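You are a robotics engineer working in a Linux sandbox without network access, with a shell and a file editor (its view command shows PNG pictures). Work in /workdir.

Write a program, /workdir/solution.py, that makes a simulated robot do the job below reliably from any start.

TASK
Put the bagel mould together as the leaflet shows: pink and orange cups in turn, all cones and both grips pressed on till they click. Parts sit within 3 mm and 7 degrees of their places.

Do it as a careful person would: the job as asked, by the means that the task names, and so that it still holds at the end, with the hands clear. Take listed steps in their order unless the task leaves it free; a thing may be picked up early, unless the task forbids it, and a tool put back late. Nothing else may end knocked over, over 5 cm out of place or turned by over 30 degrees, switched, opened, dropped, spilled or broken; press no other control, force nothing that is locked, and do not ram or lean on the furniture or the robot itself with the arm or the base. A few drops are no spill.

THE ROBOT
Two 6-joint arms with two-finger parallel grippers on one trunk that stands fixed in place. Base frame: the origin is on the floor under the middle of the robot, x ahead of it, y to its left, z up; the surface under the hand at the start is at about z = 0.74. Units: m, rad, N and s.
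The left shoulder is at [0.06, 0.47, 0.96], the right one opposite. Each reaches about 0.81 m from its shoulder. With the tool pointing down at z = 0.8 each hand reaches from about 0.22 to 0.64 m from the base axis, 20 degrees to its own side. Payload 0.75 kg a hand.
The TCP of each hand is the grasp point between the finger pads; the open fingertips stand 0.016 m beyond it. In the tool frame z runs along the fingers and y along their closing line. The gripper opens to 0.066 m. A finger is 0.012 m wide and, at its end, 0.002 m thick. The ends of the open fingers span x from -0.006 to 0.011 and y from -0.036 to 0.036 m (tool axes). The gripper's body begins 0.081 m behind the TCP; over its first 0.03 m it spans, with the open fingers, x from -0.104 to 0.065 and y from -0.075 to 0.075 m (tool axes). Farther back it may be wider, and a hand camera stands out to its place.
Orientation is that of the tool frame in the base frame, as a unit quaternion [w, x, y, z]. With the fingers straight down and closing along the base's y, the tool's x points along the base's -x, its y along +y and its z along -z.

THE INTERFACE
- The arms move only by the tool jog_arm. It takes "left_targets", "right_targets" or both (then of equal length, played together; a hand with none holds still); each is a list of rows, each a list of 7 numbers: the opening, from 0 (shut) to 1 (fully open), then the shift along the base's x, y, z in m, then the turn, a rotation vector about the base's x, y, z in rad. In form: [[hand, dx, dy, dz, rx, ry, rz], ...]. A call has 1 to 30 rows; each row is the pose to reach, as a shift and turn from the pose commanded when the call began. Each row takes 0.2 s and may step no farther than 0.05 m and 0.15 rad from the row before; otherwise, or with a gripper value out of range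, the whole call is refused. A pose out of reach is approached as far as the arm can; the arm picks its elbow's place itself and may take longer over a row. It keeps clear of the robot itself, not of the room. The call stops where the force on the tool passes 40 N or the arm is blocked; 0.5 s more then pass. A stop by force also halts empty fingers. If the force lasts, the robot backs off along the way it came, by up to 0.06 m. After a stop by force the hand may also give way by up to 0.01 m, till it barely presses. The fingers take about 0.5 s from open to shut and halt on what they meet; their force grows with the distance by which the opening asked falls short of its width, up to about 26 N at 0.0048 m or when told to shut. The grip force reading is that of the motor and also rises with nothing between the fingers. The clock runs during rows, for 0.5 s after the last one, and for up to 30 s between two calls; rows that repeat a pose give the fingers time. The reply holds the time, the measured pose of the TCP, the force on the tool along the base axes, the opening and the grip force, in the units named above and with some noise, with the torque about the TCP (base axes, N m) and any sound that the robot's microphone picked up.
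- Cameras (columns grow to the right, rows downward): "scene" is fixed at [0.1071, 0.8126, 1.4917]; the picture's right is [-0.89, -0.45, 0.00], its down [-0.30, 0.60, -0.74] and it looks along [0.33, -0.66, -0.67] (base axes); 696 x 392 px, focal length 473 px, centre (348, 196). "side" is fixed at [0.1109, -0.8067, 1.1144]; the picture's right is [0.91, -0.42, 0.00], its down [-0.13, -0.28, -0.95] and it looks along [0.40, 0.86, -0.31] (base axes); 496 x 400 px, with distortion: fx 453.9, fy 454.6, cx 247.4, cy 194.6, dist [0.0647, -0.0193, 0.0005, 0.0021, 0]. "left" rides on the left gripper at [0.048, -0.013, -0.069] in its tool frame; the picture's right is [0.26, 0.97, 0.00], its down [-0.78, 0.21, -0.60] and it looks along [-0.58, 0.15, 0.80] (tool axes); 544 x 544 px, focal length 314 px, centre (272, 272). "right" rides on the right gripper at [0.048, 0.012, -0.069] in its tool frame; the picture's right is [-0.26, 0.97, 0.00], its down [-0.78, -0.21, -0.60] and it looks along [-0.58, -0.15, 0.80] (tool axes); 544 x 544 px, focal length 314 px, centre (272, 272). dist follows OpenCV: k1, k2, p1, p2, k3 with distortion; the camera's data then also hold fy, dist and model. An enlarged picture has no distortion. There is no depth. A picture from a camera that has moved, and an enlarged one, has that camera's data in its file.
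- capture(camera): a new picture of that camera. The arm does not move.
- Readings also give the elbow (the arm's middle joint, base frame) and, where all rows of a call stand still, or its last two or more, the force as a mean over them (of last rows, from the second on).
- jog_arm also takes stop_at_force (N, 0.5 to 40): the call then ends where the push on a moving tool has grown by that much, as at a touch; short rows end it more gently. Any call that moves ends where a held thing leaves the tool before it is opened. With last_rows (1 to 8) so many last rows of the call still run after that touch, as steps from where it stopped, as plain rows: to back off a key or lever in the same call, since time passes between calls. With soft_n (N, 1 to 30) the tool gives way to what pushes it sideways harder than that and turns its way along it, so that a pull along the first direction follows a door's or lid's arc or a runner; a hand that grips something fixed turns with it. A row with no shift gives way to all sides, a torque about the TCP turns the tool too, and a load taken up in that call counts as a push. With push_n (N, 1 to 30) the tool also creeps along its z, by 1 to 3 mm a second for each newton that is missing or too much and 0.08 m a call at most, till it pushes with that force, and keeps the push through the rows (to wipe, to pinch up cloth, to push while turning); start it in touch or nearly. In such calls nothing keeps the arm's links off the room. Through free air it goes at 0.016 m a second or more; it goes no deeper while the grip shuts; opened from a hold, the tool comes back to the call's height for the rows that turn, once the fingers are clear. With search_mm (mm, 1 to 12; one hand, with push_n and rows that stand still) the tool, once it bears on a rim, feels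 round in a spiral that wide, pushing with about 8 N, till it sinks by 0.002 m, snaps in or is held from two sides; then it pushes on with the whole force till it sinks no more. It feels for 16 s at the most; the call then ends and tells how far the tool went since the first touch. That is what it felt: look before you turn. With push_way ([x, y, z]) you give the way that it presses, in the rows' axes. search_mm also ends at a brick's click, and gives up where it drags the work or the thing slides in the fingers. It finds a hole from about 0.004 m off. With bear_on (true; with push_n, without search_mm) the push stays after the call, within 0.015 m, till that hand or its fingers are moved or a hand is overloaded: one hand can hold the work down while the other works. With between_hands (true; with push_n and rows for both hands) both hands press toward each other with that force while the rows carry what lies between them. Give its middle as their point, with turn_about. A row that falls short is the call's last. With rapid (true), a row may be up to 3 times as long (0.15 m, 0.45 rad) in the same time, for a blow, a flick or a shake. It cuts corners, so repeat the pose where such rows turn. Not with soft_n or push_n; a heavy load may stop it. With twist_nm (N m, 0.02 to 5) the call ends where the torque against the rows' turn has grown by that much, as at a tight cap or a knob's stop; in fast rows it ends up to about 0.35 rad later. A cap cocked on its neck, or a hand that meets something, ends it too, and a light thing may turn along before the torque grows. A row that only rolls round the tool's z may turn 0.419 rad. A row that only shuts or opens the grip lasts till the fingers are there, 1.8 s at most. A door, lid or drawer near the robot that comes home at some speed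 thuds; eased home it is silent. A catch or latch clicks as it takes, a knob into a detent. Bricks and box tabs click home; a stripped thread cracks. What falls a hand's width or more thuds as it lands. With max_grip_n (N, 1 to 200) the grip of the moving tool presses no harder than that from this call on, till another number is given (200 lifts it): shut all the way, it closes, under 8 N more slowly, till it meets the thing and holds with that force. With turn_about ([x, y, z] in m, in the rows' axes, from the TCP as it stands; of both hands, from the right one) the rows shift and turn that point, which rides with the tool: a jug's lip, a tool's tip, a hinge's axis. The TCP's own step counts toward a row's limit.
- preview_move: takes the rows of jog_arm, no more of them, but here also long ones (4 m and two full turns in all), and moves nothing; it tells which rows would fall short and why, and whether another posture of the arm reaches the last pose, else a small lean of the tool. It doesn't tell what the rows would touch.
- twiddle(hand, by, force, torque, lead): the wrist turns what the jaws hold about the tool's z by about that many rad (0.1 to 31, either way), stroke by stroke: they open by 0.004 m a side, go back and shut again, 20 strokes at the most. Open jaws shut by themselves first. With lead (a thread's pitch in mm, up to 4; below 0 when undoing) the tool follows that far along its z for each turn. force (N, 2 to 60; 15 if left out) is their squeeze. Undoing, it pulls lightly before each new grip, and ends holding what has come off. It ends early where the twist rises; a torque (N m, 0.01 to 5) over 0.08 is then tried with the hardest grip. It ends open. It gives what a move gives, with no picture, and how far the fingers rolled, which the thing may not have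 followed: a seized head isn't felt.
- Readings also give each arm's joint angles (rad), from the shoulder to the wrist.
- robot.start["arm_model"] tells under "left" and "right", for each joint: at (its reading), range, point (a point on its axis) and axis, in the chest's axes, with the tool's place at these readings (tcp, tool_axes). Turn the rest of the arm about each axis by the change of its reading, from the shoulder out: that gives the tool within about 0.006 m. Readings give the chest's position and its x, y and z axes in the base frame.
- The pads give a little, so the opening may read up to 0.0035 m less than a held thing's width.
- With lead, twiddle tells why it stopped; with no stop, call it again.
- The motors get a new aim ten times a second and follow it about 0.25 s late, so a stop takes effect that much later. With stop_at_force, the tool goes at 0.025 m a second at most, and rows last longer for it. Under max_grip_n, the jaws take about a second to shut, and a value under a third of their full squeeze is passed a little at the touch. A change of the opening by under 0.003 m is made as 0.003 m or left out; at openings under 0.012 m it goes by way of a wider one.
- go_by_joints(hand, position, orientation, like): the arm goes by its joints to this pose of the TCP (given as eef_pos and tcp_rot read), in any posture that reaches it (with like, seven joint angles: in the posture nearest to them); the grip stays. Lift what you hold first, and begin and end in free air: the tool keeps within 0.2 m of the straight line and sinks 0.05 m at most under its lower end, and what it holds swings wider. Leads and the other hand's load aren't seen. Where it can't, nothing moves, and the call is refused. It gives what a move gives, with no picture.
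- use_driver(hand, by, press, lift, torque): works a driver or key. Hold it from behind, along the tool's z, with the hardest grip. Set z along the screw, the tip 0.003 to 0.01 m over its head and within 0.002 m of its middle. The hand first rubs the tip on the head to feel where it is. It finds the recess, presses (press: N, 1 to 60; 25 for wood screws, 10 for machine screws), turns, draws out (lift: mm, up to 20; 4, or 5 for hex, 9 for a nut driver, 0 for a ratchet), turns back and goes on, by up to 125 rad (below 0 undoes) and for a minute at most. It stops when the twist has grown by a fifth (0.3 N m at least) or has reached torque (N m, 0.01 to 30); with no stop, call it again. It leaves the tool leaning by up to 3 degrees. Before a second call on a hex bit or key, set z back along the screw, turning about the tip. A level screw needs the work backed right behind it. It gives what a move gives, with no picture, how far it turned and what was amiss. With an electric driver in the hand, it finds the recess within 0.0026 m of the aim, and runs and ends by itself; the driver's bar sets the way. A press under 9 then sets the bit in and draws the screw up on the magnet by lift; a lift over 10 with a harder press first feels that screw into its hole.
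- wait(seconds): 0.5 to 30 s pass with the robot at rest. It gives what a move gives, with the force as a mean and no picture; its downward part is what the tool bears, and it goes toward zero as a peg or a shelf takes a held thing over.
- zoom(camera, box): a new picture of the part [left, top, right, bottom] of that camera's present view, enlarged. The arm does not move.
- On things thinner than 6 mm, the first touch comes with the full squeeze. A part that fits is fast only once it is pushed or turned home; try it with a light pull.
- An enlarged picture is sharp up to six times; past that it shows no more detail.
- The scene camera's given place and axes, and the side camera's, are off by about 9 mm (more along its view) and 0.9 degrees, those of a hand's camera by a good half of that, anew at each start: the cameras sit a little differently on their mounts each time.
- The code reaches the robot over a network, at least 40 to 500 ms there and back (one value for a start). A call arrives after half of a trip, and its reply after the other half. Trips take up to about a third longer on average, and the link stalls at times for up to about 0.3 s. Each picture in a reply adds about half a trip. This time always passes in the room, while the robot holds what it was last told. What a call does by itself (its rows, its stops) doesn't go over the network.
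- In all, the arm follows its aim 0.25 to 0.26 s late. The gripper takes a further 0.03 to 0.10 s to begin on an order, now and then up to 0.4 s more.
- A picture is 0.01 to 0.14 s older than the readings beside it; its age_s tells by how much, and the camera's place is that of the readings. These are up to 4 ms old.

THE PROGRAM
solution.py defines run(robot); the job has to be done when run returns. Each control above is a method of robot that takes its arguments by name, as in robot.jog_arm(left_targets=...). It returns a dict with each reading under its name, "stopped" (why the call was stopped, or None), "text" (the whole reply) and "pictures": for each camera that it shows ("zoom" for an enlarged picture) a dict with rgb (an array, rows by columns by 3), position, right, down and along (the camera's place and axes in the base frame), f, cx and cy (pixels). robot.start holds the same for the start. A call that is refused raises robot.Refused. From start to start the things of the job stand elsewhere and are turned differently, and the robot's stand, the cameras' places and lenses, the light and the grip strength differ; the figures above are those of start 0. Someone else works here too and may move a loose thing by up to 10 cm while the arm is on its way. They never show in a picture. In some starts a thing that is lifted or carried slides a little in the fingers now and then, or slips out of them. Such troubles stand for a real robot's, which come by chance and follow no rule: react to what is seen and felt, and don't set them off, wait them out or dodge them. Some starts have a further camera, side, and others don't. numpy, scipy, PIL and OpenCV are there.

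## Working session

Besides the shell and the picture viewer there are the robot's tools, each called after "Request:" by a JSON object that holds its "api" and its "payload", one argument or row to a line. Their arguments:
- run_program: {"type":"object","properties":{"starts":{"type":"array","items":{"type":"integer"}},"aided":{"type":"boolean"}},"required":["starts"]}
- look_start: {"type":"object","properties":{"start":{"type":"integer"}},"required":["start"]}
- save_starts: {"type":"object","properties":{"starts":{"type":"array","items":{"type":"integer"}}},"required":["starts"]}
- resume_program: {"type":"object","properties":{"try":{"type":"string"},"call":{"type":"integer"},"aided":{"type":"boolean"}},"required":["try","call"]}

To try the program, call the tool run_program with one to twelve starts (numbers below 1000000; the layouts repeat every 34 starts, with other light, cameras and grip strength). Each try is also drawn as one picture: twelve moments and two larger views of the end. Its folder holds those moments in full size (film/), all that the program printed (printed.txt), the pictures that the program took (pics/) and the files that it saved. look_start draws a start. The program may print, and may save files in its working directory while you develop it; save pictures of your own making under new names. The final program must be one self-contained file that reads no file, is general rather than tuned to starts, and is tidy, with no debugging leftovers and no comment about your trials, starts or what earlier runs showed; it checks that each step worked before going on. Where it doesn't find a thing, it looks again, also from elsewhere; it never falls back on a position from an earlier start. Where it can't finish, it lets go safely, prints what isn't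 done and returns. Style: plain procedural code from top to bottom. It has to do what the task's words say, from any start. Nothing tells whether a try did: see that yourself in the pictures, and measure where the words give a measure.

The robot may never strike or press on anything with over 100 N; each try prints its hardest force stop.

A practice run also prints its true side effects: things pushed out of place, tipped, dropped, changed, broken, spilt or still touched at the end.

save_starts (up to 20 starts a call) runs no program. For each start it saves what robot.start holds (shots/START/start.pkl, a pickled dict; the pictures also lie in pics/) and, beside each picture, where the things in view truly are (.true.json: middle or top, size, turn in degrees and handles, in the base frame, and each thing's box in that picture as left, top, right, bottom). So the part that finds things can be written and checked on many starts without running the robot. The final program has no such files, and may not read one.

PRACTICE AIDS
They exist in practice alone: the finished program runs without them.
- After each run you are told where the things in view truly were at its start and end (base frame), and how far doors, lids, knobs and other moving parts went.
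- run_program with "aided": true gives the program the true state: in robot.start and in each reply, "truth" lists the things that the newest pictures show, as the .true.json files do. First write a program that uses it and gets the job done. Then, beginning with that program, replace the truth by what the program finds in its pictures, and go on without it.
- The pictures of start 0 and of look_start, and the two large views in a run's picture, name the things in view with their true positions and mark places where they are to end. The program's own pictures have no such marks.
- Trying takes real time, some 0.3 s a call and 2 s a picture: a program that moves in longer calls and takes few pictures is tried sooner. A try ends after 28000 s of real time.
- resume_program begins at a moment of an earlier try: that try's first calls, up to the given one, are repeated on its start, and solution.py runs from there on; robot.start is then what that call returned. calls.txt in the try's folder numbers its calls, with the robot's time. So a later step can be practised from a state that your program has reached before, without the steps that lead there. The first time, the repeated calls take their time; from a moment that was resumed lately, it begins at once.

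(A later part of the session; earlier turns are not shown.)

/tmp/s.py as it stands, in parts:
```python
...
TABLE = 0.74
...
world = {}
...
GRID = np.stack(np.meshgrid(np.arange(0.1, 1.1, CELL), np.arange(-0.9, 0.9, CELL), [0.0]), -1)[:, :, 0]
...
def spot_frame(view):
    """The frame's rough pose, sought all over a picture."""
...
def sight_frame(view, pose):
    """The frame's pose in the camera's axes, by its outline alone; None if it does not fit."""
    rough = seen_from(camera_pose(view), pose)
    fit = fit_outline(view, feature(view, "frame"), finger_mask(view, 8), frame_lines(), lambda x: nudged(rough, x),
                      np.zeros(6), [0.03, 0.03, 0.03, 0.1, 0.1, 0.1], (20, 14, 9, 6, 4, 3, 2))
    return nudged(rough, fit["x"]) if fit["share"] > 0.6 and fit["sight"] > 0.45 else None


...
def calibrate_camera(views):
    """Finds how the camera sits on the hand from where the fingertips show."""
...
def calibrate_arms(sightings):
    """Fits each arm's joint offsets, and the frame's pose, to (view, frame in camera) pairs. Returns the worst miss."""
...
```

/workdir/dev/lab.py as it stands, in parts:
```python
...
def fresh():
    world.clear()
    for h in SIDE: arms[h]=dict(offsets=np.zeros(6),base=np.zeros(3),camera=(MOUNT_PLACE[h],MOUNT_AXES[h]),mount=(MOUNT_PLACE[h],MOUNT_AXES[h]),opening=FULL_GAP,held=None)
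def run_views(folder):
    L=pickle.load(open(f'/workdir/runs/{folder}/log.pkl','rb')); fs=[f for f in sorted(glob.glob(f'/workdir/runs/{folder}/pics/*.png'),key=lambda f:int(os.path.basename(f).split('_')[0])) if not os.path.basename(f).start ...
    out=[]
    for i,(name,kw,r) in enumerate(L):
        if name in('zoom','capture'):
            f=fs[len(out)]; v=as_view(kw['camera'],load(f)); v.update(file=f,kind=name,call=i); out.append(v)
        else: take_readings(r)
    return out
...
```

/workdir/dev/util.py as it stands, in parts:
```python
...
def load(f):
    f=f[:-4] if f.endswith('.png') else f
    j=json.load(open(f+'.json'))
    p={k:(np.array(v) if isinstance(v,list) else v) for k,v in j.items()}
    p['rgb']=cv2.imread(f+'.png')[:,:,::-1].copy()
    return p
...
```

```bash
cd /workdir; cat dev/p4_plan.py; cat dev/e4.py; cat dev/build.sh dev/guard.py dev/devtools.py dev/lab.py
```

```text
# ---------------------------------------------------------------- keeping clear

BODY = np.array([(x, y, -0.075) for x in (-0.022, 0.022) for y in np.linspace(-0.075, 0.075, 11)]
                + [(x, y, z) for y in (-0.026, -0.009, 0.009, 0.026)
                   for x, z in ((0.038, -0.07), (0.055, -0.071), (0.066, -0.083), (0.066, -0.11), (-0.04, -0.08), (-0.06, -0.082),
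                                (-0.08, -0.086), (-0.107, -0.096), (-0.107, -0.135))])
FINGER = np.vstack([np.linspace(tip, root, 8) for tip, root in (
    ((0.005, 0, 0), (0.02, 0.005, -0.065)), ((0.005, 0.002, 0), (0.02, 0.028, -0.065)),
    ((-0.005, 0, 0), (-0.032, 0.005, -0.065)), ((-0.005, 0.002, 0), (-0.032, 0.028, -0.065)))]) + TIP
TRAVEL_HEIGHT = TABLE + 0.052


def hand_points(gap):
    finger = FINGER + [0.0, gap / 2, 0.0]
    return np.vstack([finger, finger * [1, -1, 1], BODY])


def disc(radius):
    return cv2.getStructuringElement(cv2.MORPH_ELLIPSE, (2 * int(round(radius / CELL)) + 1,) * 2)


def heights(skip=(), margin=0.004):
    """The height of everything on the table, but for the things to skip."""
    tops = np.full(GRID.shape[:2], TABLE, np.float32)
    things = [world["frame"]] + [part for part in world["parts"] if not part.get("held")]
    pieces = [piece @ thing["pose"][1].T + thing["pose"][0] for thing in things if not any(thing is other for other in skip)
              for piece in SOLIDS[SHAPE.get(thing["kind"], "frame")]]
    for piece in sorted(pieces, key=lambda piece: piece[:, 2].max()):
        cv2.fillConvexPoly(tops, cv2.convexHull(np.round(cell_of(piece)).astype(np.int32)), float(piece[:, 2].max()))
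    return np.maximum(cv2.dilate(tops, disc(margin)), world["room"])


def height_under(tops, points):
    cells = np.clip(np.round(cell_of(points)).astype(int), 0, [tops.shape[1] - 1, tops.shape[0] - 1])
    return tops[cells[..., 1], cells[..., 0]]


def clearance(tops, pose, points):
    placed = points @ pose[1].T + pose[0]
    return (placed[:, 2] - height_under(tops, placed)).min()


def folds_in(q):
    """Whether the bracket on the hand would come near the forearm."""
    bracket = about_y(q[4]) @ about_z(q[5]) @ np.array([[-0.107, -0.107], [-0.024, 0.024], [0.062, 0.062]])
    return bool(((bracket[2] < 0.03) & (length(bracket[:2].T) < 0.05)).any())


def strain(q):
    """How near a posture is to the ends of the joints' ranges."""
    ease = np.minimum(q - JOINT_LOW, JOINT_HIGH - q) / [0.1, 0.15, 0.35, 1.2, 0.4, 0.3]
    return (np.maximum(1 - ease, 0) ** 2).sum()


def posture(hand, pose, gap, tops, room=0.0005):
    """The readings for a tool pose, or None if it is out of reach or touches something."""
    q = joints_for(hand, *pose)
    if q is None or folds_in(q + arms[hand]["offsets"]) or clearance(tops, pose, hand_points(gap)) < room:
        return None
    return q


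def moving_points(hand):
    arm = arms[hand]
    points = hand_points(arm["gap"])
    if arm["held"] is None:
        return points
    place, axes = arm["hold"]
    return np.vstack([points] + [piece[::4] @ axes.T + place for piece in SOLIDS[SHAPE[arm["held"]["kind"]]]])


def raised(hand, q, points):
    """The posture straight above this one in which the hand and its load clear all parts."""
    place, axes = tool_pose(hand, q)
    lift = TRAVEL_HEIGHT - (points @ axes[2] + place[2]).min()
    above = joints_for(hand, place + lift * UP, axes, slack=0.2) if lift > 0.002 else q
    return q - [0, lift / 0.5, 0, 0, 0, 0] if above is None else above


def park_joints(hand):
    return np.array([0.0, -0.2, 1.95, 0.0, 1.35, 0.0])


def travel(hand, goal):
    """Up, across and down to a posture, with the other arm out of the way."""
    other = OTHER[hand]
    if abs(arms[other]["q"] - park_joints(other)).max() > 0.1 and not cross(other, park_joints(other)):
        return False
    return cross(hand, goal)


def cross(hand, goal):
    points, tops = moving_points(hand), np.maximum(heights(margin=0.01), TRAVEL_HEIGHT - 0.018)
    start, end = raised(hand, arms[hand]["q"], points), raised(hand, goal, points)

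    def headroom(path):
        return min(-1.0 if folds_in(q) else clearance(tops, tool_pose(hand, q), points)
                   for a, b in zip(path, path[1:]) for q in np.linspace(a, b, int(abs(b - a).max() / 0.05) + 3)[1:-1])

    paths = [[start, end]]
    for lift in (0.05, 0.12, 0.25, 0.45):
        over = np.array([0, -lift, 0, 0, 0, 0])
        bend = np.array([0, -lift, lift, 0, -lift, 0])
        paths += [[start, (start + end) / 2 + over, end], [start, 0.85 * start + 0.15 * end + over, 0.15 * start + 0.85 * end + over, end],
                  [start, start + over + bend * [0, 1, 1, 0, 0.3, 0], end + over + bend * [0, 1, 1, 0, 0.3, 0], end]]
    path = next((path for path in paths if headroom(path) > 0.008), None) or max(paths, key=headroom)
    path = [arms[hand]["q"]] + path + [goal]
    return drive(hand, [b for a, b in zip(path, path[1:]) if abs(b - a).max() > 1e-6] or [goal])


# ---------------------------------------------------------------- looking

def viewing_pose(hand, point, heading, lean, distance, tilt=0.36):
    """The tool pose whose camera has the point just beyond the fingertips, at this distance."""
    axes = tool_axes(heading, lean)
    ray = np.array([-np.sin(tilt), -0.1 * SIDE[hand], np.cos(tilt)])
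    return point - axes @ (MOUNT_PLACE[hand] + distance * ray), axes


def overviews(hand):
    """Pictures straight down on this arm's half of the table, from the outside in."""
    views, s = [], SIDE[hand]
    for x, y, way in ((0.46, 0.40, -1), (0.46, 0.47, 1), (0.47, 0.15, 1)):
        axes = tool_axes(way * s * np.pi / 2, 0.6)
        q = joints_for(hand, np.array([x, -s * y, 1.15]) - axes @ MOUNT_PLACE[hand], axes, slack=0.1)
        arms[hand]["opening"] = FULL_GAP
        if q is not None and travel(hand, q):
            views.append(take_view(hand))
    return views


def frame_views(hand, angles):
    """Pictures of the frame with the wrist turned in different ways."""
    centre, tops = world["frame"]["pose"][0], np.maximum(heights(margin=0.02), TABLE + 0.05)
    toward, views = bearing(centre - shoulder(hand)), []
    for swing, lean in angles:
        poses = [viewing_pose(hand, centre - back * about_z(toward)[:, 0], toward - SIDE[hand] * swing, lean, distance, 0.28)
                 for back in (0.0, 0.05, 0.1) for distance in (0.22, 0.27, 0.32)]
        q = next((q for q in (posture(hand, pose, FULL_GAP, tops, 0.02) for pose in poses) if q is not None), None)
        if q is not None and travel(hand, q):
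            views.append(take_view(hand))
    return views

def run(robot):
    link['robot']=robot; world.update(parts=[],room=np.full(GRID.shape[:2],TABLE,np.float32),frame=dict(kind='frame',pose=(np.array([.5,0,.758]),np.eye(3))))
    for h in SIDE: arms[h]=dict(offsets=np.zeros(6),base=np.zeros(3),camera=(MOUNT_PLACE[h],MOUNT_AXES[h]),mount=(MOUNT_PLACE[h],MOUNT_AXES[h]),opening=FULL_GAP,held=None)
    take_readings(robot.start)
    for a in arms.values(): a['aim']=a['q']
    T=robot.start['truth']; T=T['things'] if isinstance(T,dict) else T
    lf=[t for t in T if t['name']=='leaflet']; c=lf[0]['centre'] if lf else [.76,0,0]
    world['room']=(TABLE+np.clip((GRID[...,0]-c[0]+.125)*2.5,0,.3)*(abs(GRID[...,1]-c[1])<.24)).astype(np.float32)
    V={}; S=[]
    for h in ('right','left'):
        V[h]=overviews(h); print(h,len(V[h]),round(calibrate_camera(V[h]),2))
        for v in V[h][1:]:
            p=spot_frame(v); s=sight_frame(v,p)
            if s is not None: S.append((v,s)); world['frame']['pose']=p
    print('sightings',len(S))
    if not S: return
    print(calibrate_arms(S).round(1),world['frame']['pose'][0].round(3))
    for h,ang in (('left',[(-1.7,.1),(np.pi,-.3),(np.pi,.2),(1.7,.5),(.6,.2)]),('right',[(-1.7,.1),(np.pi,-.3),(np.pi,.2),(1.7,.5),(.6,.2)])):
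        for v in frame_views(h,ang):
            s=sight_frame(v,world['frame']['pose'])
            if s is None: s=sight_frame(v,spot_frame(v))
            if s is not None: S.append((v,s))
        print(h,calibrate_arms(S).round(1),world['frame']['pose'][0].round(3))
    kinds={'pink ring cup':'pink','orange ring cup':'orange','centre cone':'cone','end grip':'grip'}
    for t in T:
        if t['name'] in kinds:
            k=kinds[t['name']]; c=np.array([*t['centre'][:2],TABLE])
            world['parts'].append(dict(kind=k if k!='cone' else 'orange',true=k,pose=(c,about_z(np.radians(t['yaw'])+np.pi/2))))
    import os
    st=int(''.join(ch for ch in os.getcwd().split('start')[-1] if ch.isdigit()) or 0) if 'start' in os.getcwd() else int(robot.start['left_eef_pos'][0]*1e4)
    def closeups(h,c,leans,box=150):
        tops=heights(); n=0
        for lean in leans:
            best=None
            for hd in np.radians(np.arange(0,360,15)):
                pose=viewing_pose(h,c,hd,lean,.125,.33); q=posture(h,pose,FULL_GAP,tops,.012)
                if q is not None:
                    cost=strain(q)+abs(q-arms[h]['q']).max()*.2
                    if best is None or cost<best[0]: best=(cost,q)
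            if best and travel(h,best[1]):
                print('miss',((tool_pose(h)[0]-tool_pose(h,best[1])[0])*1000).round(1),((arms[h]['q']-best[1])*1000).round())
                u=base_pixels(take_view(h),c); u=np.clip(u,box,544-box); robot.zoom(camera=h,box=[int(u[0]-box),int(u[1]-box),int(u[0]-box)+2*box,int(u[1]-box)+2*box])
    def near(h,k): return min([p for p in world['parts'] if p['true'] in k],key=lambda p:abs(length(p['pose'][0][:2]-shoulder(h)[:2])-.45))['pose'][0]
    closeups('right',near('right',['cone'])+.01*UP,(.5,-.5),90)
    closeups('right',near('right',['grip'])+.01*UP,(-.5,),120)
    closeups('right',min([carried(world['frame']['pose'],(r,np.eye(3)))[0] for r in RIBS],key=lambda p:length(p-shoulder('right'))),(.3,-.6),140)
    # press test
    h='right'; tops=heights(margin=.05)
    spots=[p for p in GRID[::15,::15].reshape(-1,3) if .34<p[0]<.6 and -.45<p[1]<0 and height_under(tops,p)<TABLE+.001]
    p=min(spots,key=lambda p:abs(length(p[:2]-shoulder(h)[:2])-.55))+TABLE*UP; tops=heights()
    b=bearing(p-shoulder(h)); lean=.4*(st%2)
    for hd in (b+.5,b-.5,b+1,b-1,b+np.pi):
        axes=tool_axes(hd,lean); place=p-axes@TIP+.005*np.sin(lean)*UP
        q=posture(h,(place+.01*UP,axes),.01,tops)
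        if q is not None: break
    if q is not None:
        arms[h]['opening']=0.0; travel(h,joints_for(h,place+.03*UP,axes,.1))
        n=len(LOG); ok=reach(h,[(place+.008*UP,axes)],.0005); print('settle',ok,len(LOG)-n,(pose_miss((place+.008*UP,axes),tool_pose(h))*1000).round(1),'lean',lean,'q',arms[h]['q'].round(2))
        a0=arms[h]['aim']; q0=arms[h]['q']; pl,ax=commanded(h,a0); last=0
        for d in (.004,.008,.012,.018,.026,.036,.05):
            r=jog(h,[[0,0,last-d,0,0,0],[0,0,last-d,0,0,0]]); last=d
            print(d,'tool',((tool_pose(h)[0]-place)*1000).round(1),'F',r['right_force'],'dcmd',((inverse(h,pl-d*UP,ax)-inverse(h,pl,ax))*1000).round(),'dq',((arms[h]['q']-q0)*1000).round(),r['stopped'])
            if r['stopped'] or abs(r['right_force'][2])>28: break
        arms[h]['aim']=a0+inverse(h,pl-last*UP,ax)-inverse(h,pl,ax)
    closeups('left',near('left',['pink','orange'])+.015*UP,(.4,-.6),140)
    travel('left',park_joints('left'))
#!/bin/bash
# build.sh LIMIT files...
cd /workdir/dev; L=$1; shift
cat "$@" > ../solution.py; { echo "LIMIT_S=$L"; cat guard.py devtools.py; } >> ../solution.py
import faulthandler as _fh, sys as _sys
_fh.dump_traceback_later(LIMIT_S, exit=True, file=open('hang.txt', 'w'))
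import pickle as _pk, time as _tm
LOG = []
class _Spy:
    def __init__(self, robot):
        self._r = robot; self.start = robot.start; self.Refused = robot.Refused; self.n = 0
    def __getattr__(self, name):
        f = getattr(self._r, name)
        def g(**kw):
            t = _tm.time(); r = f(**kw); self.n += 1
            e = {k: v for k, v in r.items() if k != 'pictures'}
            e['pictures'] = {c: {k: v for k, v in p.items() if k != 'rgb'} for c, p in r['pictures'].items()}
            e['real'] = _tm.time() - t
            LOG.append((name, kw, e))
            return r
        return g
_run = run
def run(robot):
    t = _tm.time(); spy = _Spy(robot)
    try:
        _run(spy)
    finally:
        _pk.dump(LOG, open('log.pkl', 'wb'))
        print('real', round(_tm.time() - t), 'in calls', round(sum(e[2]['real'] for e in LOG)), 'calls', len(LOG), 'cpu', round(_tm.process_time()))
# loads the solution's parts and a run's log for offline work
import sys,os,glob,pickle,json,time
sys.path.insert(0,'/workdir/dev')
for _f in ('p1_arm','p2_see','p3_find','p4_plan','p5_job'):
    if os.path.exists(f'/workdir/dev/{_f}.py'): exec(compile(open(f'/workdir/dev/{_f}.py').read(),_f,'exec'))
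from util import load,things
from mont import mont
np.set_printoptions(linewidth=200,suppress=True)
def fresh():
    world.clear()
    for h in SIDE: arms[h]=dict(offsets=np.zeros(6),base=np.zeros(3),camera=(MOUNT_PLACE[h],MOUNT_AXES[h]),mount=(MOUNT_PLACE[h],MOUNT_AXES[h]),opening=FULL_GAP,held=None)
def run_views(folder):
    L=pickle.load(open(f'/workdir/runs/{folder}/log.pkl','rb')); fs=[f for f in sorted(glob.glob(f'/workdir/runs/{folder}/pics/*.png'),key=lambda f:int(os.path.basename(f).split('_')[0])) if not os.path.basename(f).startswith('000')]
    out=[]
    for i,(name,kw,r) in enumerate(L):
        if name in('zoom','capture'):
            f=fs[len(out)]; v=as_view(kw['camera'],load(f)); v.update(file=f,kind=name,call=i); out.append(v)
        else: take_readings(r)
    return out
def draw(view,pose,outline,im=None,col=(0,0,255),k=1):
    im=cv2.resize(view['rgb'][:,:,::-1],None,fx=k,fy=k,interpolation=cv2.INTER_CUBIC) if im is None else im
    L=silhouette(view,pose,outline) if isinstance(outline,list) else outline
    s,n=line_normals(view,pose,L)
    for u,m in zip((s+.5)*k-.5,n):
        if abs(u).max()<5000: cv2.line(im,tuple(np.round(u*16).astype(int)),tuple(np.round((u+2*m)*16).astype(int)),col,1,cv2.LINE_AA,4)
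    return im
```

```bash
cd /workdir; cat dev/mock.py dev/a3.py dev/util.py dev/mont.py; ls runs; ls runs/007_start3 runs/007_start3/pics; cat runs/007_start3/printed.txt; nproc; free -g
```

```text
# a stand-in robot: checks row limits and that a program ends; pictures are the start's
import sys,pickle,os,numpy as np,importlib.util
sys.path.insert(0,'/workdir/dev')
import kin
from util import things
from scipy.spatial.transform import Rotation
BAND=np.array([3,23,9,3.4,4,3.5])*1e-3
def sag(q):
    u,f=.306*np.sin(q[1]+.1974),.3*np.sin(q[1]+q[2]); return np.array([0,.065*u+.04*f,.03*f,0,0.001,0])
class Robot:
    class Refused(Exception): pass
    def __init__(s,i):
        s.start=pickle.load(open(f'/workdir/shots/{i}/start.pkl','rb')); s.start['truth']=things(i); s.r=dict(s.start)
        s.q={h:np.delete(s.start[h+'_joint angles'],2) for h in kin.SIDE}; s.P={h:kin.fk(h,s.q[h]-sag(s.q[h])) for h in kin.SIDE}; s.n=0
    def reply(s): s.n+=1; return dict(s.r,pictures={})
    def jog_arm(s,left_targets=None,right_targets=None,**k):
        for h,rows in (('left',left_targets),('right',right_targets)):
            if rows is None: continue
            a=np.vstack([np.zeros(7),rows]); assert 1<=len(rows)<=30
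            for u,v in zip(a,a[1:]):
                assert np.linalg.norm(u[1:4]-v[1:4])<=.05 and np.linalg.norm(kin.rotvec(kin.rot(u[4:])@kin.rot(v[4:]).T))<=.15,(u,v)
            for row in a[1:]:
                p,R=s.P[h]; p=p+row[1:4]; R=kin.rot(row[4:])@R
                c=[q for q in kin.ik(h,p,R) if q[4]>0][0]; c=c+sag(c); s.q[h]=np.clip(s.q[h],c-BAND,c+BAND)
            s.P[h]=(p,R); q=s.q[h]; p,R=kin.fk(h,q)
            s.r[h+'_joint angles']=list(np.insert(q,2,0)); s.r[h+'_eef_pos']=list(p); s.r[h+'_tcp_rot']=list(np.roll(Rotation.from_matrix(R).as_quat(),1)); s.r[h+'_finger_gap']=a[-1,0]*.066
        return s.reply()
    def wait(s,**k): return s.reply()
    def capture(s,camera):
        from ffit import MOUNT_T,MOUNT_R
        s.n+=1; p,R=kin.fk(camera,s.q[camera]); C=R@MOUNT_R[camera]
        return dict(stopped=None,text='',pictures={camera:dict(s.start['pictures'][camera],position=p+R@MOUNT_T[camera],right=C[:,0],down=C[:,1],along=C[:,2])})
    def zoom(s,camera,box): s.n+=1; return dict(stopped=None,text='',pictures={'zoom':s.start['pictures'][camera]})
if __name__=='__main__':
    os.makedirs('/tmp/mock',exist_ok=True); os.chdir('/tmp/mock')
    spec=importlib.util.spec_from_file_location('sol','/workdir/solution.py'); m=importlib.util.module_from_spec(spec); spec.loader.exec_module(m)
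    for i in sys.argv[1:]:
        r=Robot(int(i)); m.run(r); print('mock calls',r.n)
from lab import *
def series(folder,h):
    L=pickle.load(open(f'/workdir/runs/{folder}/log.pkl','rb')); fresh(); out=[]; prev=None; aim=None
    for i,(name,kw,r) in enumerate(L):
        if name in('capture','zoom'):
            p=list(r['pictures'].values())[0]
            if kw['camera']==h and name=='capture':
                q=arms[h]['q']; as_view(h,dict(p,rgb=np.zeros((2,2,3)))); out.append(dict(i=i,pic=True,dq=arms[h]['q']-q,q=arms[h]['q']))
            continue
        q0=arms[h].get('q'); take_readings(r)
        if name=='jog_arm' and h+'_targets' in kw and q0 is not None:
            row=np.array(kw[h+'_targets'][-1]); q=arms[h]['q']; c=commanded(h,q0)
            a=inverse(h,*c); b=inverse(h,c[0]+row[1:4],turn(row[4:])@c[1])
            out.append(dict(i=i,pic=False,n=len(kw[h+'_targets']),dc=None if b is None else b-a,dq=q-q0,q=q,F=np.array(r[h+'_force']),M=np.array(r[h+'_wrist_torque']),stop=r['stopped'],t=r['time_s'],gap=r[h+'_finger_gap']))
    return out
if __name__=='__main__':
    for st in (3,10,12,14,30):
        print('start',st)
        for d in series(f'007_start{st}','right'):
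            if not d['pic'] and d['gap']<.01 and d['dc'] is not None:
                print(f"{d['i']:3d} n{d['n']:2d} t{d['t']:6.1f} dc",(d['dc']*1000).round(1),' dq',(d['dq']*1000).round(1),' F',d['F'])
                if d['F'][2]>9: break
import sys,json,pickle,glob,os
sys.path.insert(0,'/workdir/dev')
from kin import *
def load(f):
    f=f[:-4] if f.endswith('.png') else f
    j=json.load(open(f+'.json'))
    p={k:(np.array(v) if isinstance(v,list) else v) for k,v in j.items()}
    p['rgb']=cv2.imread(f+'.png')[:,:,::-1].copy()
    return p
def project(pic, P):
    d = np.asarray(P) - pic['position']
    z = d @ pic['along']
    return np.stack([pic['cx'] + pic['f'] * (d @ pic['right']) / z, pic['cy'] + pic['f'] * (d @ pic['down']) / z], -1)
def things(i):
    T=[]
    for f in glob.glob(f'/workdir/shots/{i%34}/pics/*.true.json'):
        for t in json.load(open(f))['things']:
            if not any(u['name']==t['name'] and u['centre']==t['centre'] for u in T): T.append(t)
    return T
def cam_R(pic):
    M=np.array([pic['right'],pic['down'],pic['along']]).T
    u,_,v=np.linalg.svd(M); return u@v
import sys,cv2,numpy as np,os
def mont(fs,out,cols=3,size=544,label=True):
    ims=[]
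    for f in fs:
        im=cv2.imread(f) if isinstance(f,str) else f
        s=size/max(im.shape[:2]); im=cv2.resize(im,None,fx=s,fy=s,interpolation=cv2.INTER_AREA if s<1 else cv2.INTER_LINEAR)
        im=im[:size,:size]
        im=cv2.copyMakeBorder(im,0,size-im.shape[0],0,size-im.shape[1],0)
        if label and isinstance(f,str): cv2.putText(im,os.path.basename(f)[:-4],(4,14),0,.5,(0,255,255),1)
        ims.append(im)
    while len(ims)%cols: ims.append(np.zeros_like(ims[0]))
    cv2.imwrite(out,np.vstack([np.hstack(ims[i:i+cols]) for i in range(0,len(ims),cols)]),[cv2.IMWRITE_JPEG_QUALITY,88])
if __name__=='__main__':
    mont(sys.argv[3:],'/workdir/v/a.jpg',int(sys.argv[1]),int(sys.argv[2]))
003_start0
004_start0
005_start12
005_start24
005_start6
006_start0
006_start12
006_start27
006_start6
007_start0
007_start10
007_start12
007_start14
007_start18
007_start25
007_start27
007_start3
007_start30
007_start6
runs/007_start3:
calls.txt
film
film.png
hang.txt
log.pkl
pics
printed.txt
solution.py

runs/007_start3/pics:
000_left.json
000_left.png
000_right.json
000_right.png
000_scene.json
000_scene.png
000_side.json
000_side.png
004_right.json
004_right.png
008_right.json
008_right.png
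010_right.json
010_right.png
014_left.json
014_left.png
018_left.json
018_left.png
021_left.json
021_left.png
023_left.json
023_left.png
026_left.json
026_left.png
028_left.json
028_left.png
031_left.json
031_left.png
033_left.json
033_left.png
039_right.json
039_right.png
043_right.json
043_right.png
045_right.json
045_right.png
046_zoom.json
046_zoom.png
049_right.json
049_right.png
050_zoom.json
050_zoom.png
052_right.json
052_right.png
053_zoom.json
053_zoom.png
056_right.json
056_right.png
057_zoom.json
057_zoom.png
060_right.json
060_right.png
061_zoom.json
061_zoom.png
083_left.json
083_left.png
084_zoom.json
084_zoom.png
087_left.json
087_left.png
088_zoom.json
088_zoom.png
right 3 0.9
left 3 0.81
sightings 2
[0.1 0.2] [0.473 0.084 0.758]
left [0.1 2.5 1.7 0.8 0.9 2.3 0.6] [0.476 0.084 0.758]
right [0.7 2.5 1.7 0.8 0.9 2.3 0.6 1.3 0.5] [0.476 0.084 0.758]
miss [ 0.5 -1.2  2.4] [-1. -9.  9. -8. -4.  4.]
miss [-0.4 -0.6 -0.4] [ 2. -3.  5. -6. -4.  3.]
miss [0.9 1.5 0.6] [ 2.  2. -6.  1.  3.  3.]
miss [-3.1 -2.6 -3.5] [ 1.  2.  4.  8.  9. -8.]
miss [1.4 0.3 1.2] [  4.   5. -22. -31.  15.  33.]
settle False 5 [2.6 0.3 1.3 5.1 1.8 5.2] lean 0.4 q [0.21 0.75 1.53 0.44 0.56 2.2 ]
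0.004 tool [1.7 0.5 6.1] F [-5.4, -1.3, 1.7] dcmd [ 0.  9. -1.  5. -7. -6.] dq [ 1.  7. -2. -2.  0.  2.] None
0.008 tool [1.6 0.9 2.7] F [-4.9, -1.8, 2.8] dcmd [  0.  17.  -1.  11. -15. -13.] dq [ 1. 15. -5.  6. -1. -5.] None
0.012 tool [2.5 1.2 3. ] F [-9.1, -3.5, 8.7] dcmd [  0.  26.  -2.  16. -22. -19.] dq [  0.  16.  -7.   9.  -3. -10.] None
0.018 tool [3.2 1.4 2.4] F [-15.2, -5.6, 16.1] dcmd [  0.  39.  -4.  25. -32. -29.] dq [ -1.  19.  -8.  19.  -6. -22.] None
0.026 tool [4.8 1.8 2. ] F [-22.9, -8.5, 27.1] dcmd [  0.  57.  -7.  37. -46. -43.] dq [ -2.  21.  -9.  29. -14. -34.] None
0.036 tool [6.2 1.2 2.8] F [-2.1, -0.2, 5.1] dcmd [  0.  80. -11.  51. -62. -60.] dq [ -3.  21. -11.  32. -16. -31.] stopped in row 2 (right hand): the force on the tool passed its limit at 40 N (the readings are from after the stop); the commanded pose is now the measured one
miss [-0.5 -1.2 -3.5] [ 5.  8.  1. -6. -6.  7.]
miss [-1.5  1.1 -1.2] [  1.  -0.   2. -13.  -2.  10.]
real 161 in calls 158 calls 71 cpu 4
2
               total        used        free      shared  buff/cache   available
Mem:               3           0           3           0           0           3
Swap:              0           0           0
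```

View /workdir/start0/pics/000_scene.png

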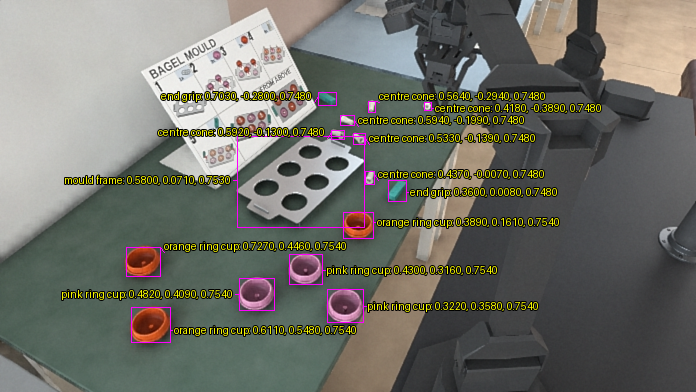

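```bash
cd /workdir; python3 dev/mont.py 4 400 $(ls runs/007_start{3,6,12}/pics/*zoom.png | head -20); ls runs/007_start{3,6,12}/pics/*zoom.png | wc -l; cat runs/007_start3/pics/046_zoom.json; python3 -c "
import json
for t in json.load(open('shots/3/pics/000_scene.true.json'))['things']: print(t)"
```

```text
21
{"position": [0.3436, -0.1309, 0.87], "right": [-0.4601, -0.8786, -0.1277], "down": [-0.8843, 0.4407, 0.1544], "along": [-0.0795, 0.1839, -0.9798], "f": 948.8, "cx": 272.0, "cy": 538.0, "age_s": 0.044}{'name': 'mould frame', 'centre': [0.481, 0.082, 0.753], 'size': [0.32, 0.184, 0.026], 'yaw': 178.0, 'tilt': 0, 'foot_top_z': [0.74, 0.766], 'box': [292, 202, 426, 316]}
{'name': 'pink ring cup', 'centre': [0.33, 0.279, 0.754], 'size': [0.063, 0.063, 0.029], 'yaw': 141.0, 'tilt': 0, 'foot_top_z': [0.74, 0.769], 'box': [347, 166, 370, 187]}
{'name': 'orange ring cup', 'centre': [0.617, 0.429, 0.754], 'size': [0.063, 0.063, 0.029], 'yaw': 101.0, 'tilt': 0, 'foot_top_z': [0.74, 0.769], 'box': [464, 182, 489, 204]}
{'name': 'pink ring cup', 'centre': [0.448, 0.318, 0.754], 'size': [0.063, 0.063, 0.029], 'yaw': -118.0, 'tilt': 0, 'foot_top_z': [0.74, 0.769], 'box': [389, 177, 413, 198]}
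{'name': 'orange ring cup', 'centre': [0.459, 0.524, 0.754], 'size': [0.063, 0.063, 0.029], 'yaw': 72.0, 'tilt': 0, 'foot_top_z': [0.74, 0.769], 'box': [432, 140, 454, 159]}
{'name': 'pink ring cup', 'centre': [0.614, 0.561, 0.754], 'size': [0.063, 0.063, 0.029], 'yaw': 59.0, 'tilt': 0, 'foot_top_z': [0.74, 0.769], 'box': [485, 156, 508, 175]}
{'name': 'orange ring cup', 'centre': [0.36, 0.507, 0.754], 'size': [0.063, 0.063, 0.029], 'yaw': 161.0, 'tilt': 0, 'foot_top_z': [0.74, 0.769], 'box': [401, 130, 422, 148]}
{'name': 'centre cone', 'centre': [0.362, -0.123, 0.748], 'size': [0.021, 0.022, 0.035], 'yaw': -32.0, 'tilt': 96, 'foot_top_z': [0.736, 0.761], 'box': [254, 277, 265, 294]}
{'name': 'centre cone', 'centre': [0.549, -0.089, 0.748], 'size': [0.021, 0.022, 0.035], 'yaw': 71.0, 'tilt': 96, 'foot_top_z': [0.736, 0.761], 'box': [324, 319, 342, 333]}
{'name': 'centre cone', 'centre': [0.31, -0.061, 0.748], 'size': [0.021, 0.022, 0.035], 'yaw': -161.0, 'tilt': 96, 'foot_top_z': [0.736, 0.761], 'box': [258, 251, 273, 261]}
{'name': 'centre cone', 'centre': [0.282, 0.003, 0.748], 'size': [0.021, 0.022, 0.035], 'yaw': 7.0, 'tilt': 96, 'foot_top_z': [0.736, 0.761], 'box': [267, 225, 282, 238]}
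{'name': 'centre cone', 'centre': [0.427, -0.142, 0.748], 'size': [0.021, 0.022, 0.035], 'yaw': -157.0, 'tilt': 96, 'foot_top_z': [0.736, 0.761], 'box': [267, 305, 285, 316]}
{'name': 'centre cone', 'centre': [0.497, -0.167, 0.748], 'size': [0.021, 0.022, 0.035], 'yaw': 72.0, 'tilt': 96, 'foot_top_z': [0.736, 0.761], 'box': [280, 332, 299, 347]}
{'name': 'end grip', 'centre': [0.489, -0.084, 0.748], 'size': [0.02, 0.06, 0.016], 'yaw': -13.0, 'tilt': 0, 'foot_top_z': [0.74, 0.756], 'box': [301, 295, 328, 319]}
{'name': 'end grip', 'centre': [0.303, -0.225, 0.748], 'size': [0.02, 0.06, 0.016], 'yaw': -146.0, 'tilt': 0, 'foot_top_z': [0.74, 0.756], 'box': [198, 290, 216, 319]}
{'name': 'leaflet', 'centre': [0.776, 0.061, 0.873], 'size': [0.42, 0.193, 0.265], 'yaw': -88.0, 'tilt': 0, 'foot_top_z': [0.74, 1.005], 'box': [372, 206, 575, 392]}
```

View /workdir/v/a.jpg

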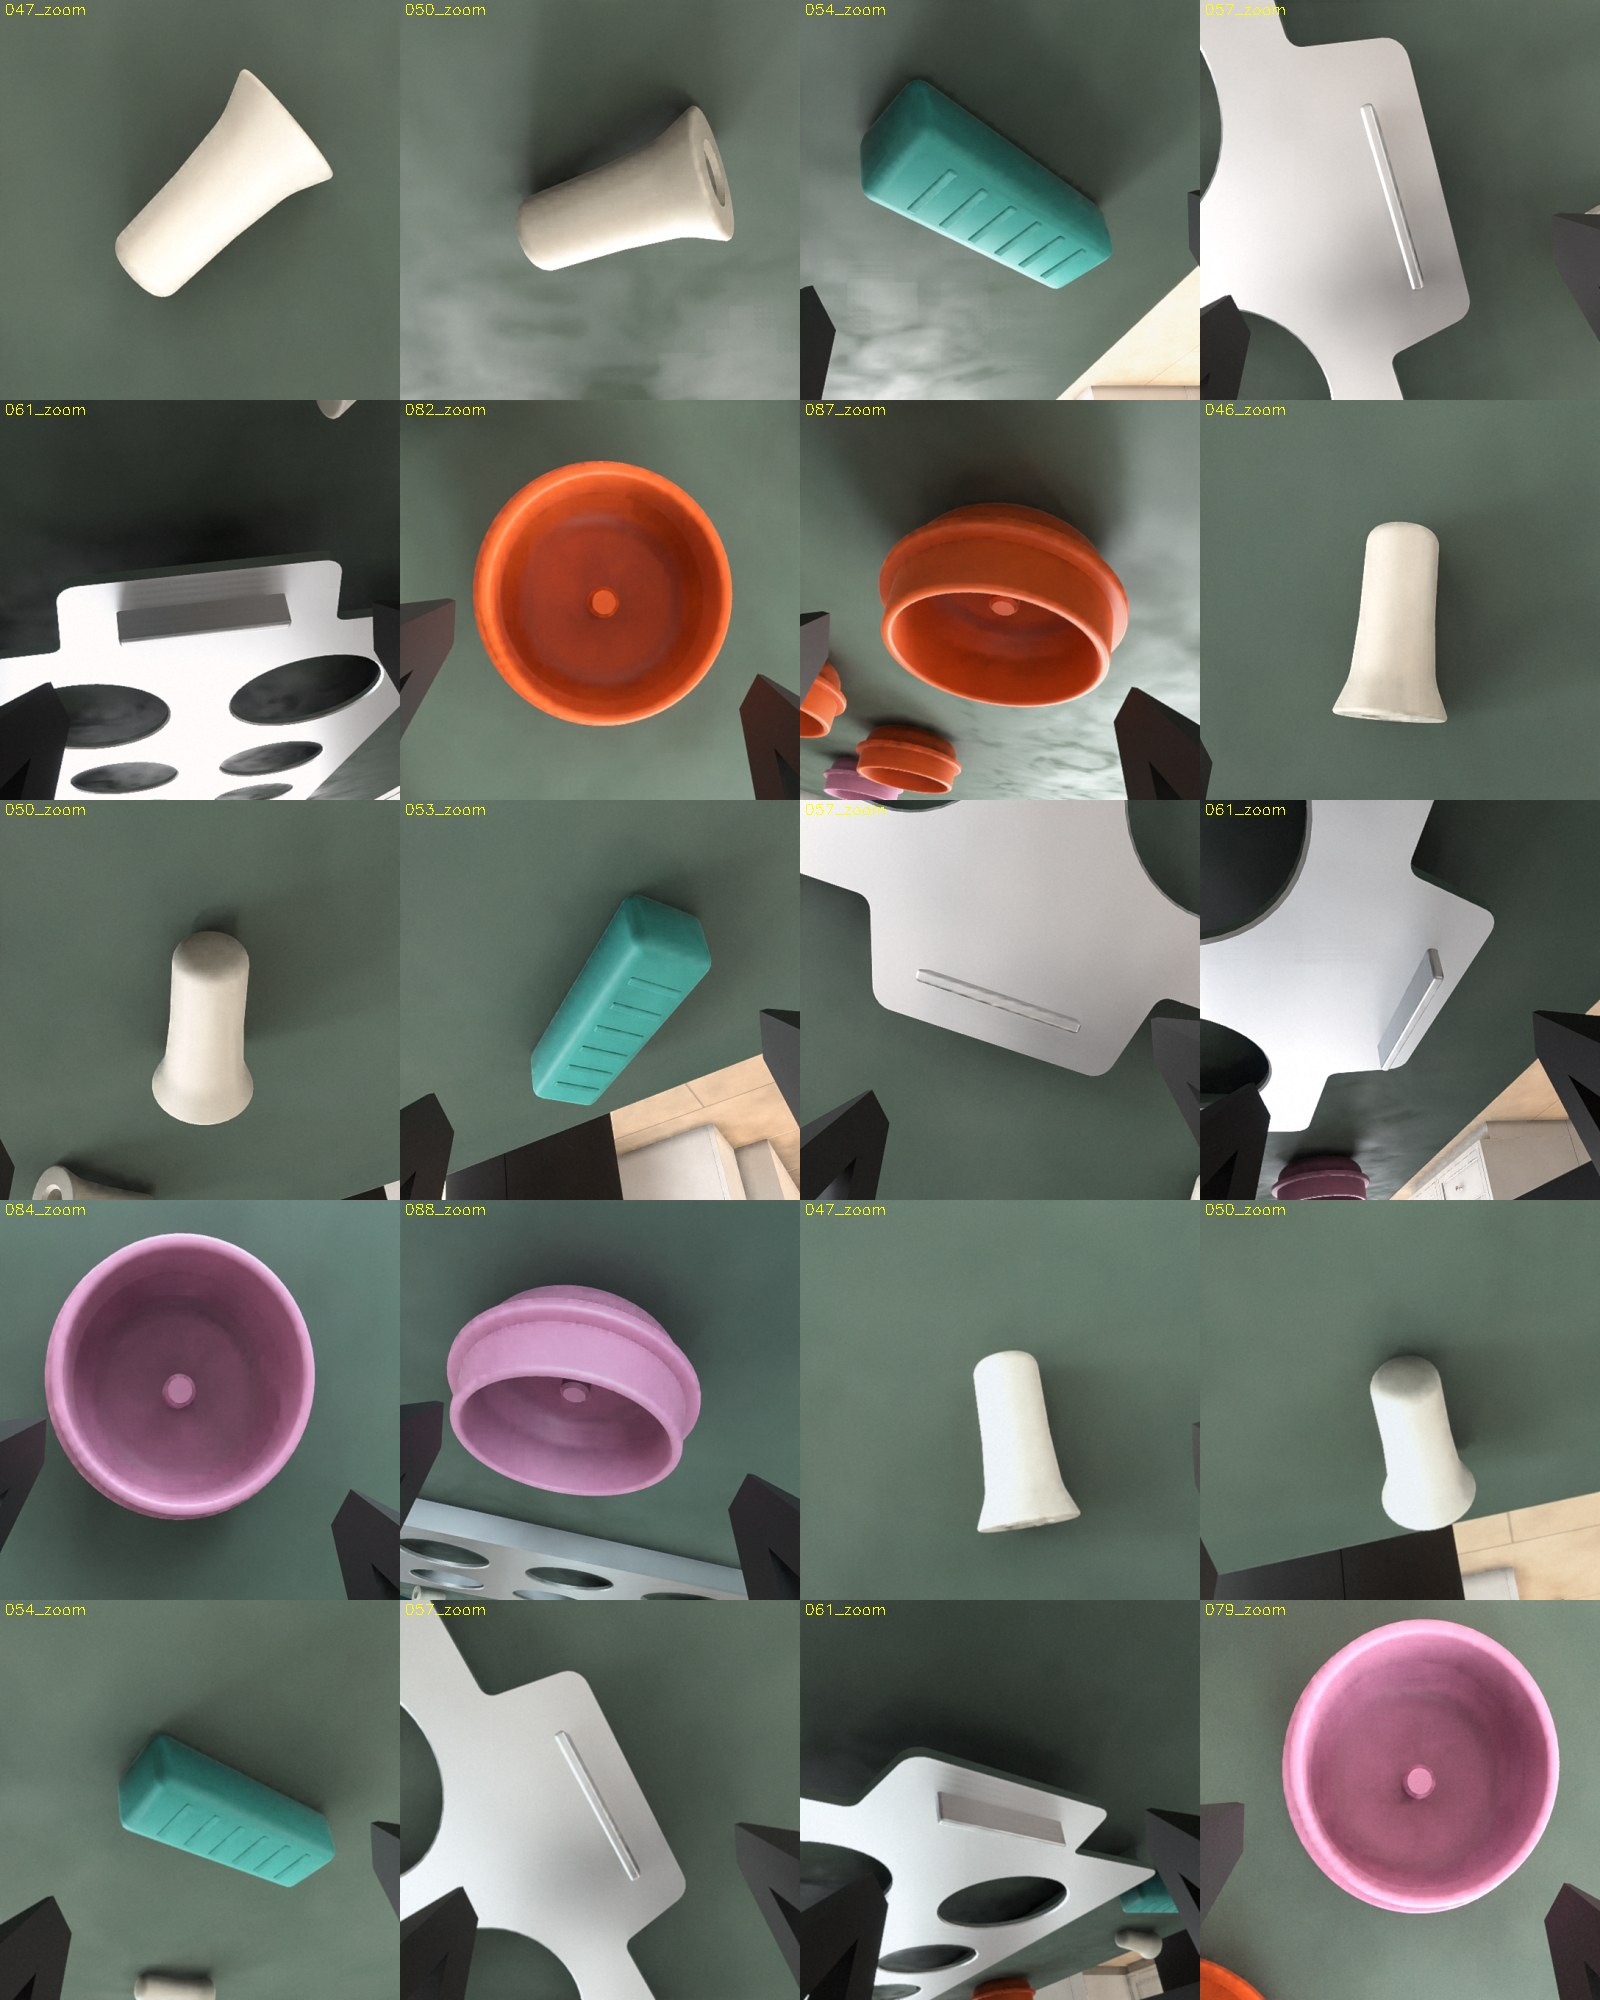

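```bash
cd /workdir/dev; cat > c7.py <<'E'
from lab import *
import copy
STARTS=(0,3,6,10,12,14,18,25,27,30)
def calib(st,verbose=False):
    fresh(); world.update(parts=[],room=np.full(GRID.shape[:2],TABLE,np.float32),frame=dict(kind='frame',pose=(np.array([.5,0,.758]),np.eye(3))))
    V=run_views(f'007_start{st}'); S=[]
    over={'right':V[:3],'left':V[3:6]}
    for h in over:
        calibrate_camera(over[h])
        for v in over[h][1:]:
            p=spot_frame(v); s=sight_frame(v,p)
            if s is not None: S.append((v,s)); world['frame']['pose']=p
    calibrate_arms(S)
    z=[i for i,v in enumerate(V) if v['kind']=='zoom']; log=[]
    for v in V[6:z[0]-1]:
        s=sight_frame(v,world['frame']['pose'])
        if s is None: s=sight_frame(v,spot_frame(v))
        if s is not None: S.append((v,s))
        log.append((v['hand'][0],v['call'],s is not None))
    m=calibrate_arms(S)
    if verbose: print(st,log,m.round(1))
    return V,S
if __name__=='__main__':
    C={}
    for st in STARTS:
        V,S=calib(st,True)
        C[st]=(copy.deepcopy(arms),world['frame'],[{k:x for k,x in v.items() if k!='rgb'} for v in V],[(v['file'],s) for v,s in S])
    pickle.dump(C,open('c7.pkl','wb'))
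E
timeout 500 python3 c7.py
```

```text
0 [('l', 17, True), ('l', 19, True), ('l', 22, True), ('r', 26, True)] [0.9 1.2 0.6 0.5 0.3 0.9]
3 [('l', 17, True), ('l', 19, True), ('l', 21, True), ('l', 23, True), ('l', 25, True), ('r', 29, True), ('r', 32, True)] [0.7 2.5 1.7 0.8 0.9 2.3 0.6 1.3 0.5]
6 [('l', 17, True), ('l', 20, False), ('r', 24, True), ('r', 26, True), ('r', 28, True), ('r', 30, True), ('r', 32, True)] [1.7 1.6 1.  1.1 1.  1.  0.9 1.8]
10 [('l', 17, True), ('r', 20, True), ('r', 22, True)] [1.  0.9 1.3 1.1 0.4]
12 [('l', 17, True), ('l', 19, True), ('l', 21, True), ('l', 23, True), ('l', 25, True), ('r', 29, True), ('r', 32, True)] [1.8 1.  1.1 1.4 1.4 0.5 2.4 1.9 0.8]
14 [('l', 17, True), ('l', 19, True), ('l', 21, True), ('l', 23, True), ('l', 25, True), ('r', 29, True)] [0.9 0.9 0.8 0.5 1.1 0.7 0.9 1.2]
18 [('l', 17, True), ('l', 19, True), ('l', 21, True), ('l', 23, True), ('r', 27, True), ('r', 29, True), ('r', 31, True), ('r', 33, True)] [1.4 2.5 0.8 0.6 1.9 1.  1.3 1.  1.2 0.7]
25 [('l', 17, True), ('r', 20, True), ('r', 22, True), ('r', 24, True), ('r', 26, True), ('r', 28, True)] [1.6 3.1 1.  1.2 0.3 0.9 0.4 1.6]
27 [('l', 17, True), ('l', 20, True), ('r', 24, True), ('r', 26, True), ('r', 28, True), ('r', 30, True), ('r', 32, True)] [1.8 1.6 1.9 0.8 1.1 0.5 0.6 1.  1.8]
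30 [('l', 17, True), ('l', 19, True), ('l', 21, True), ('l', 23, True), ('l', 25, True), ('r', 29, True), ('r', 31, True), ('r', 33, True), ('r', 35, True), ('r', 37, True)] [1.8 1.7 2.3 0.5 0.4 2.3 1.6 0.9 1.1 1.2 0.8 0.8]
```

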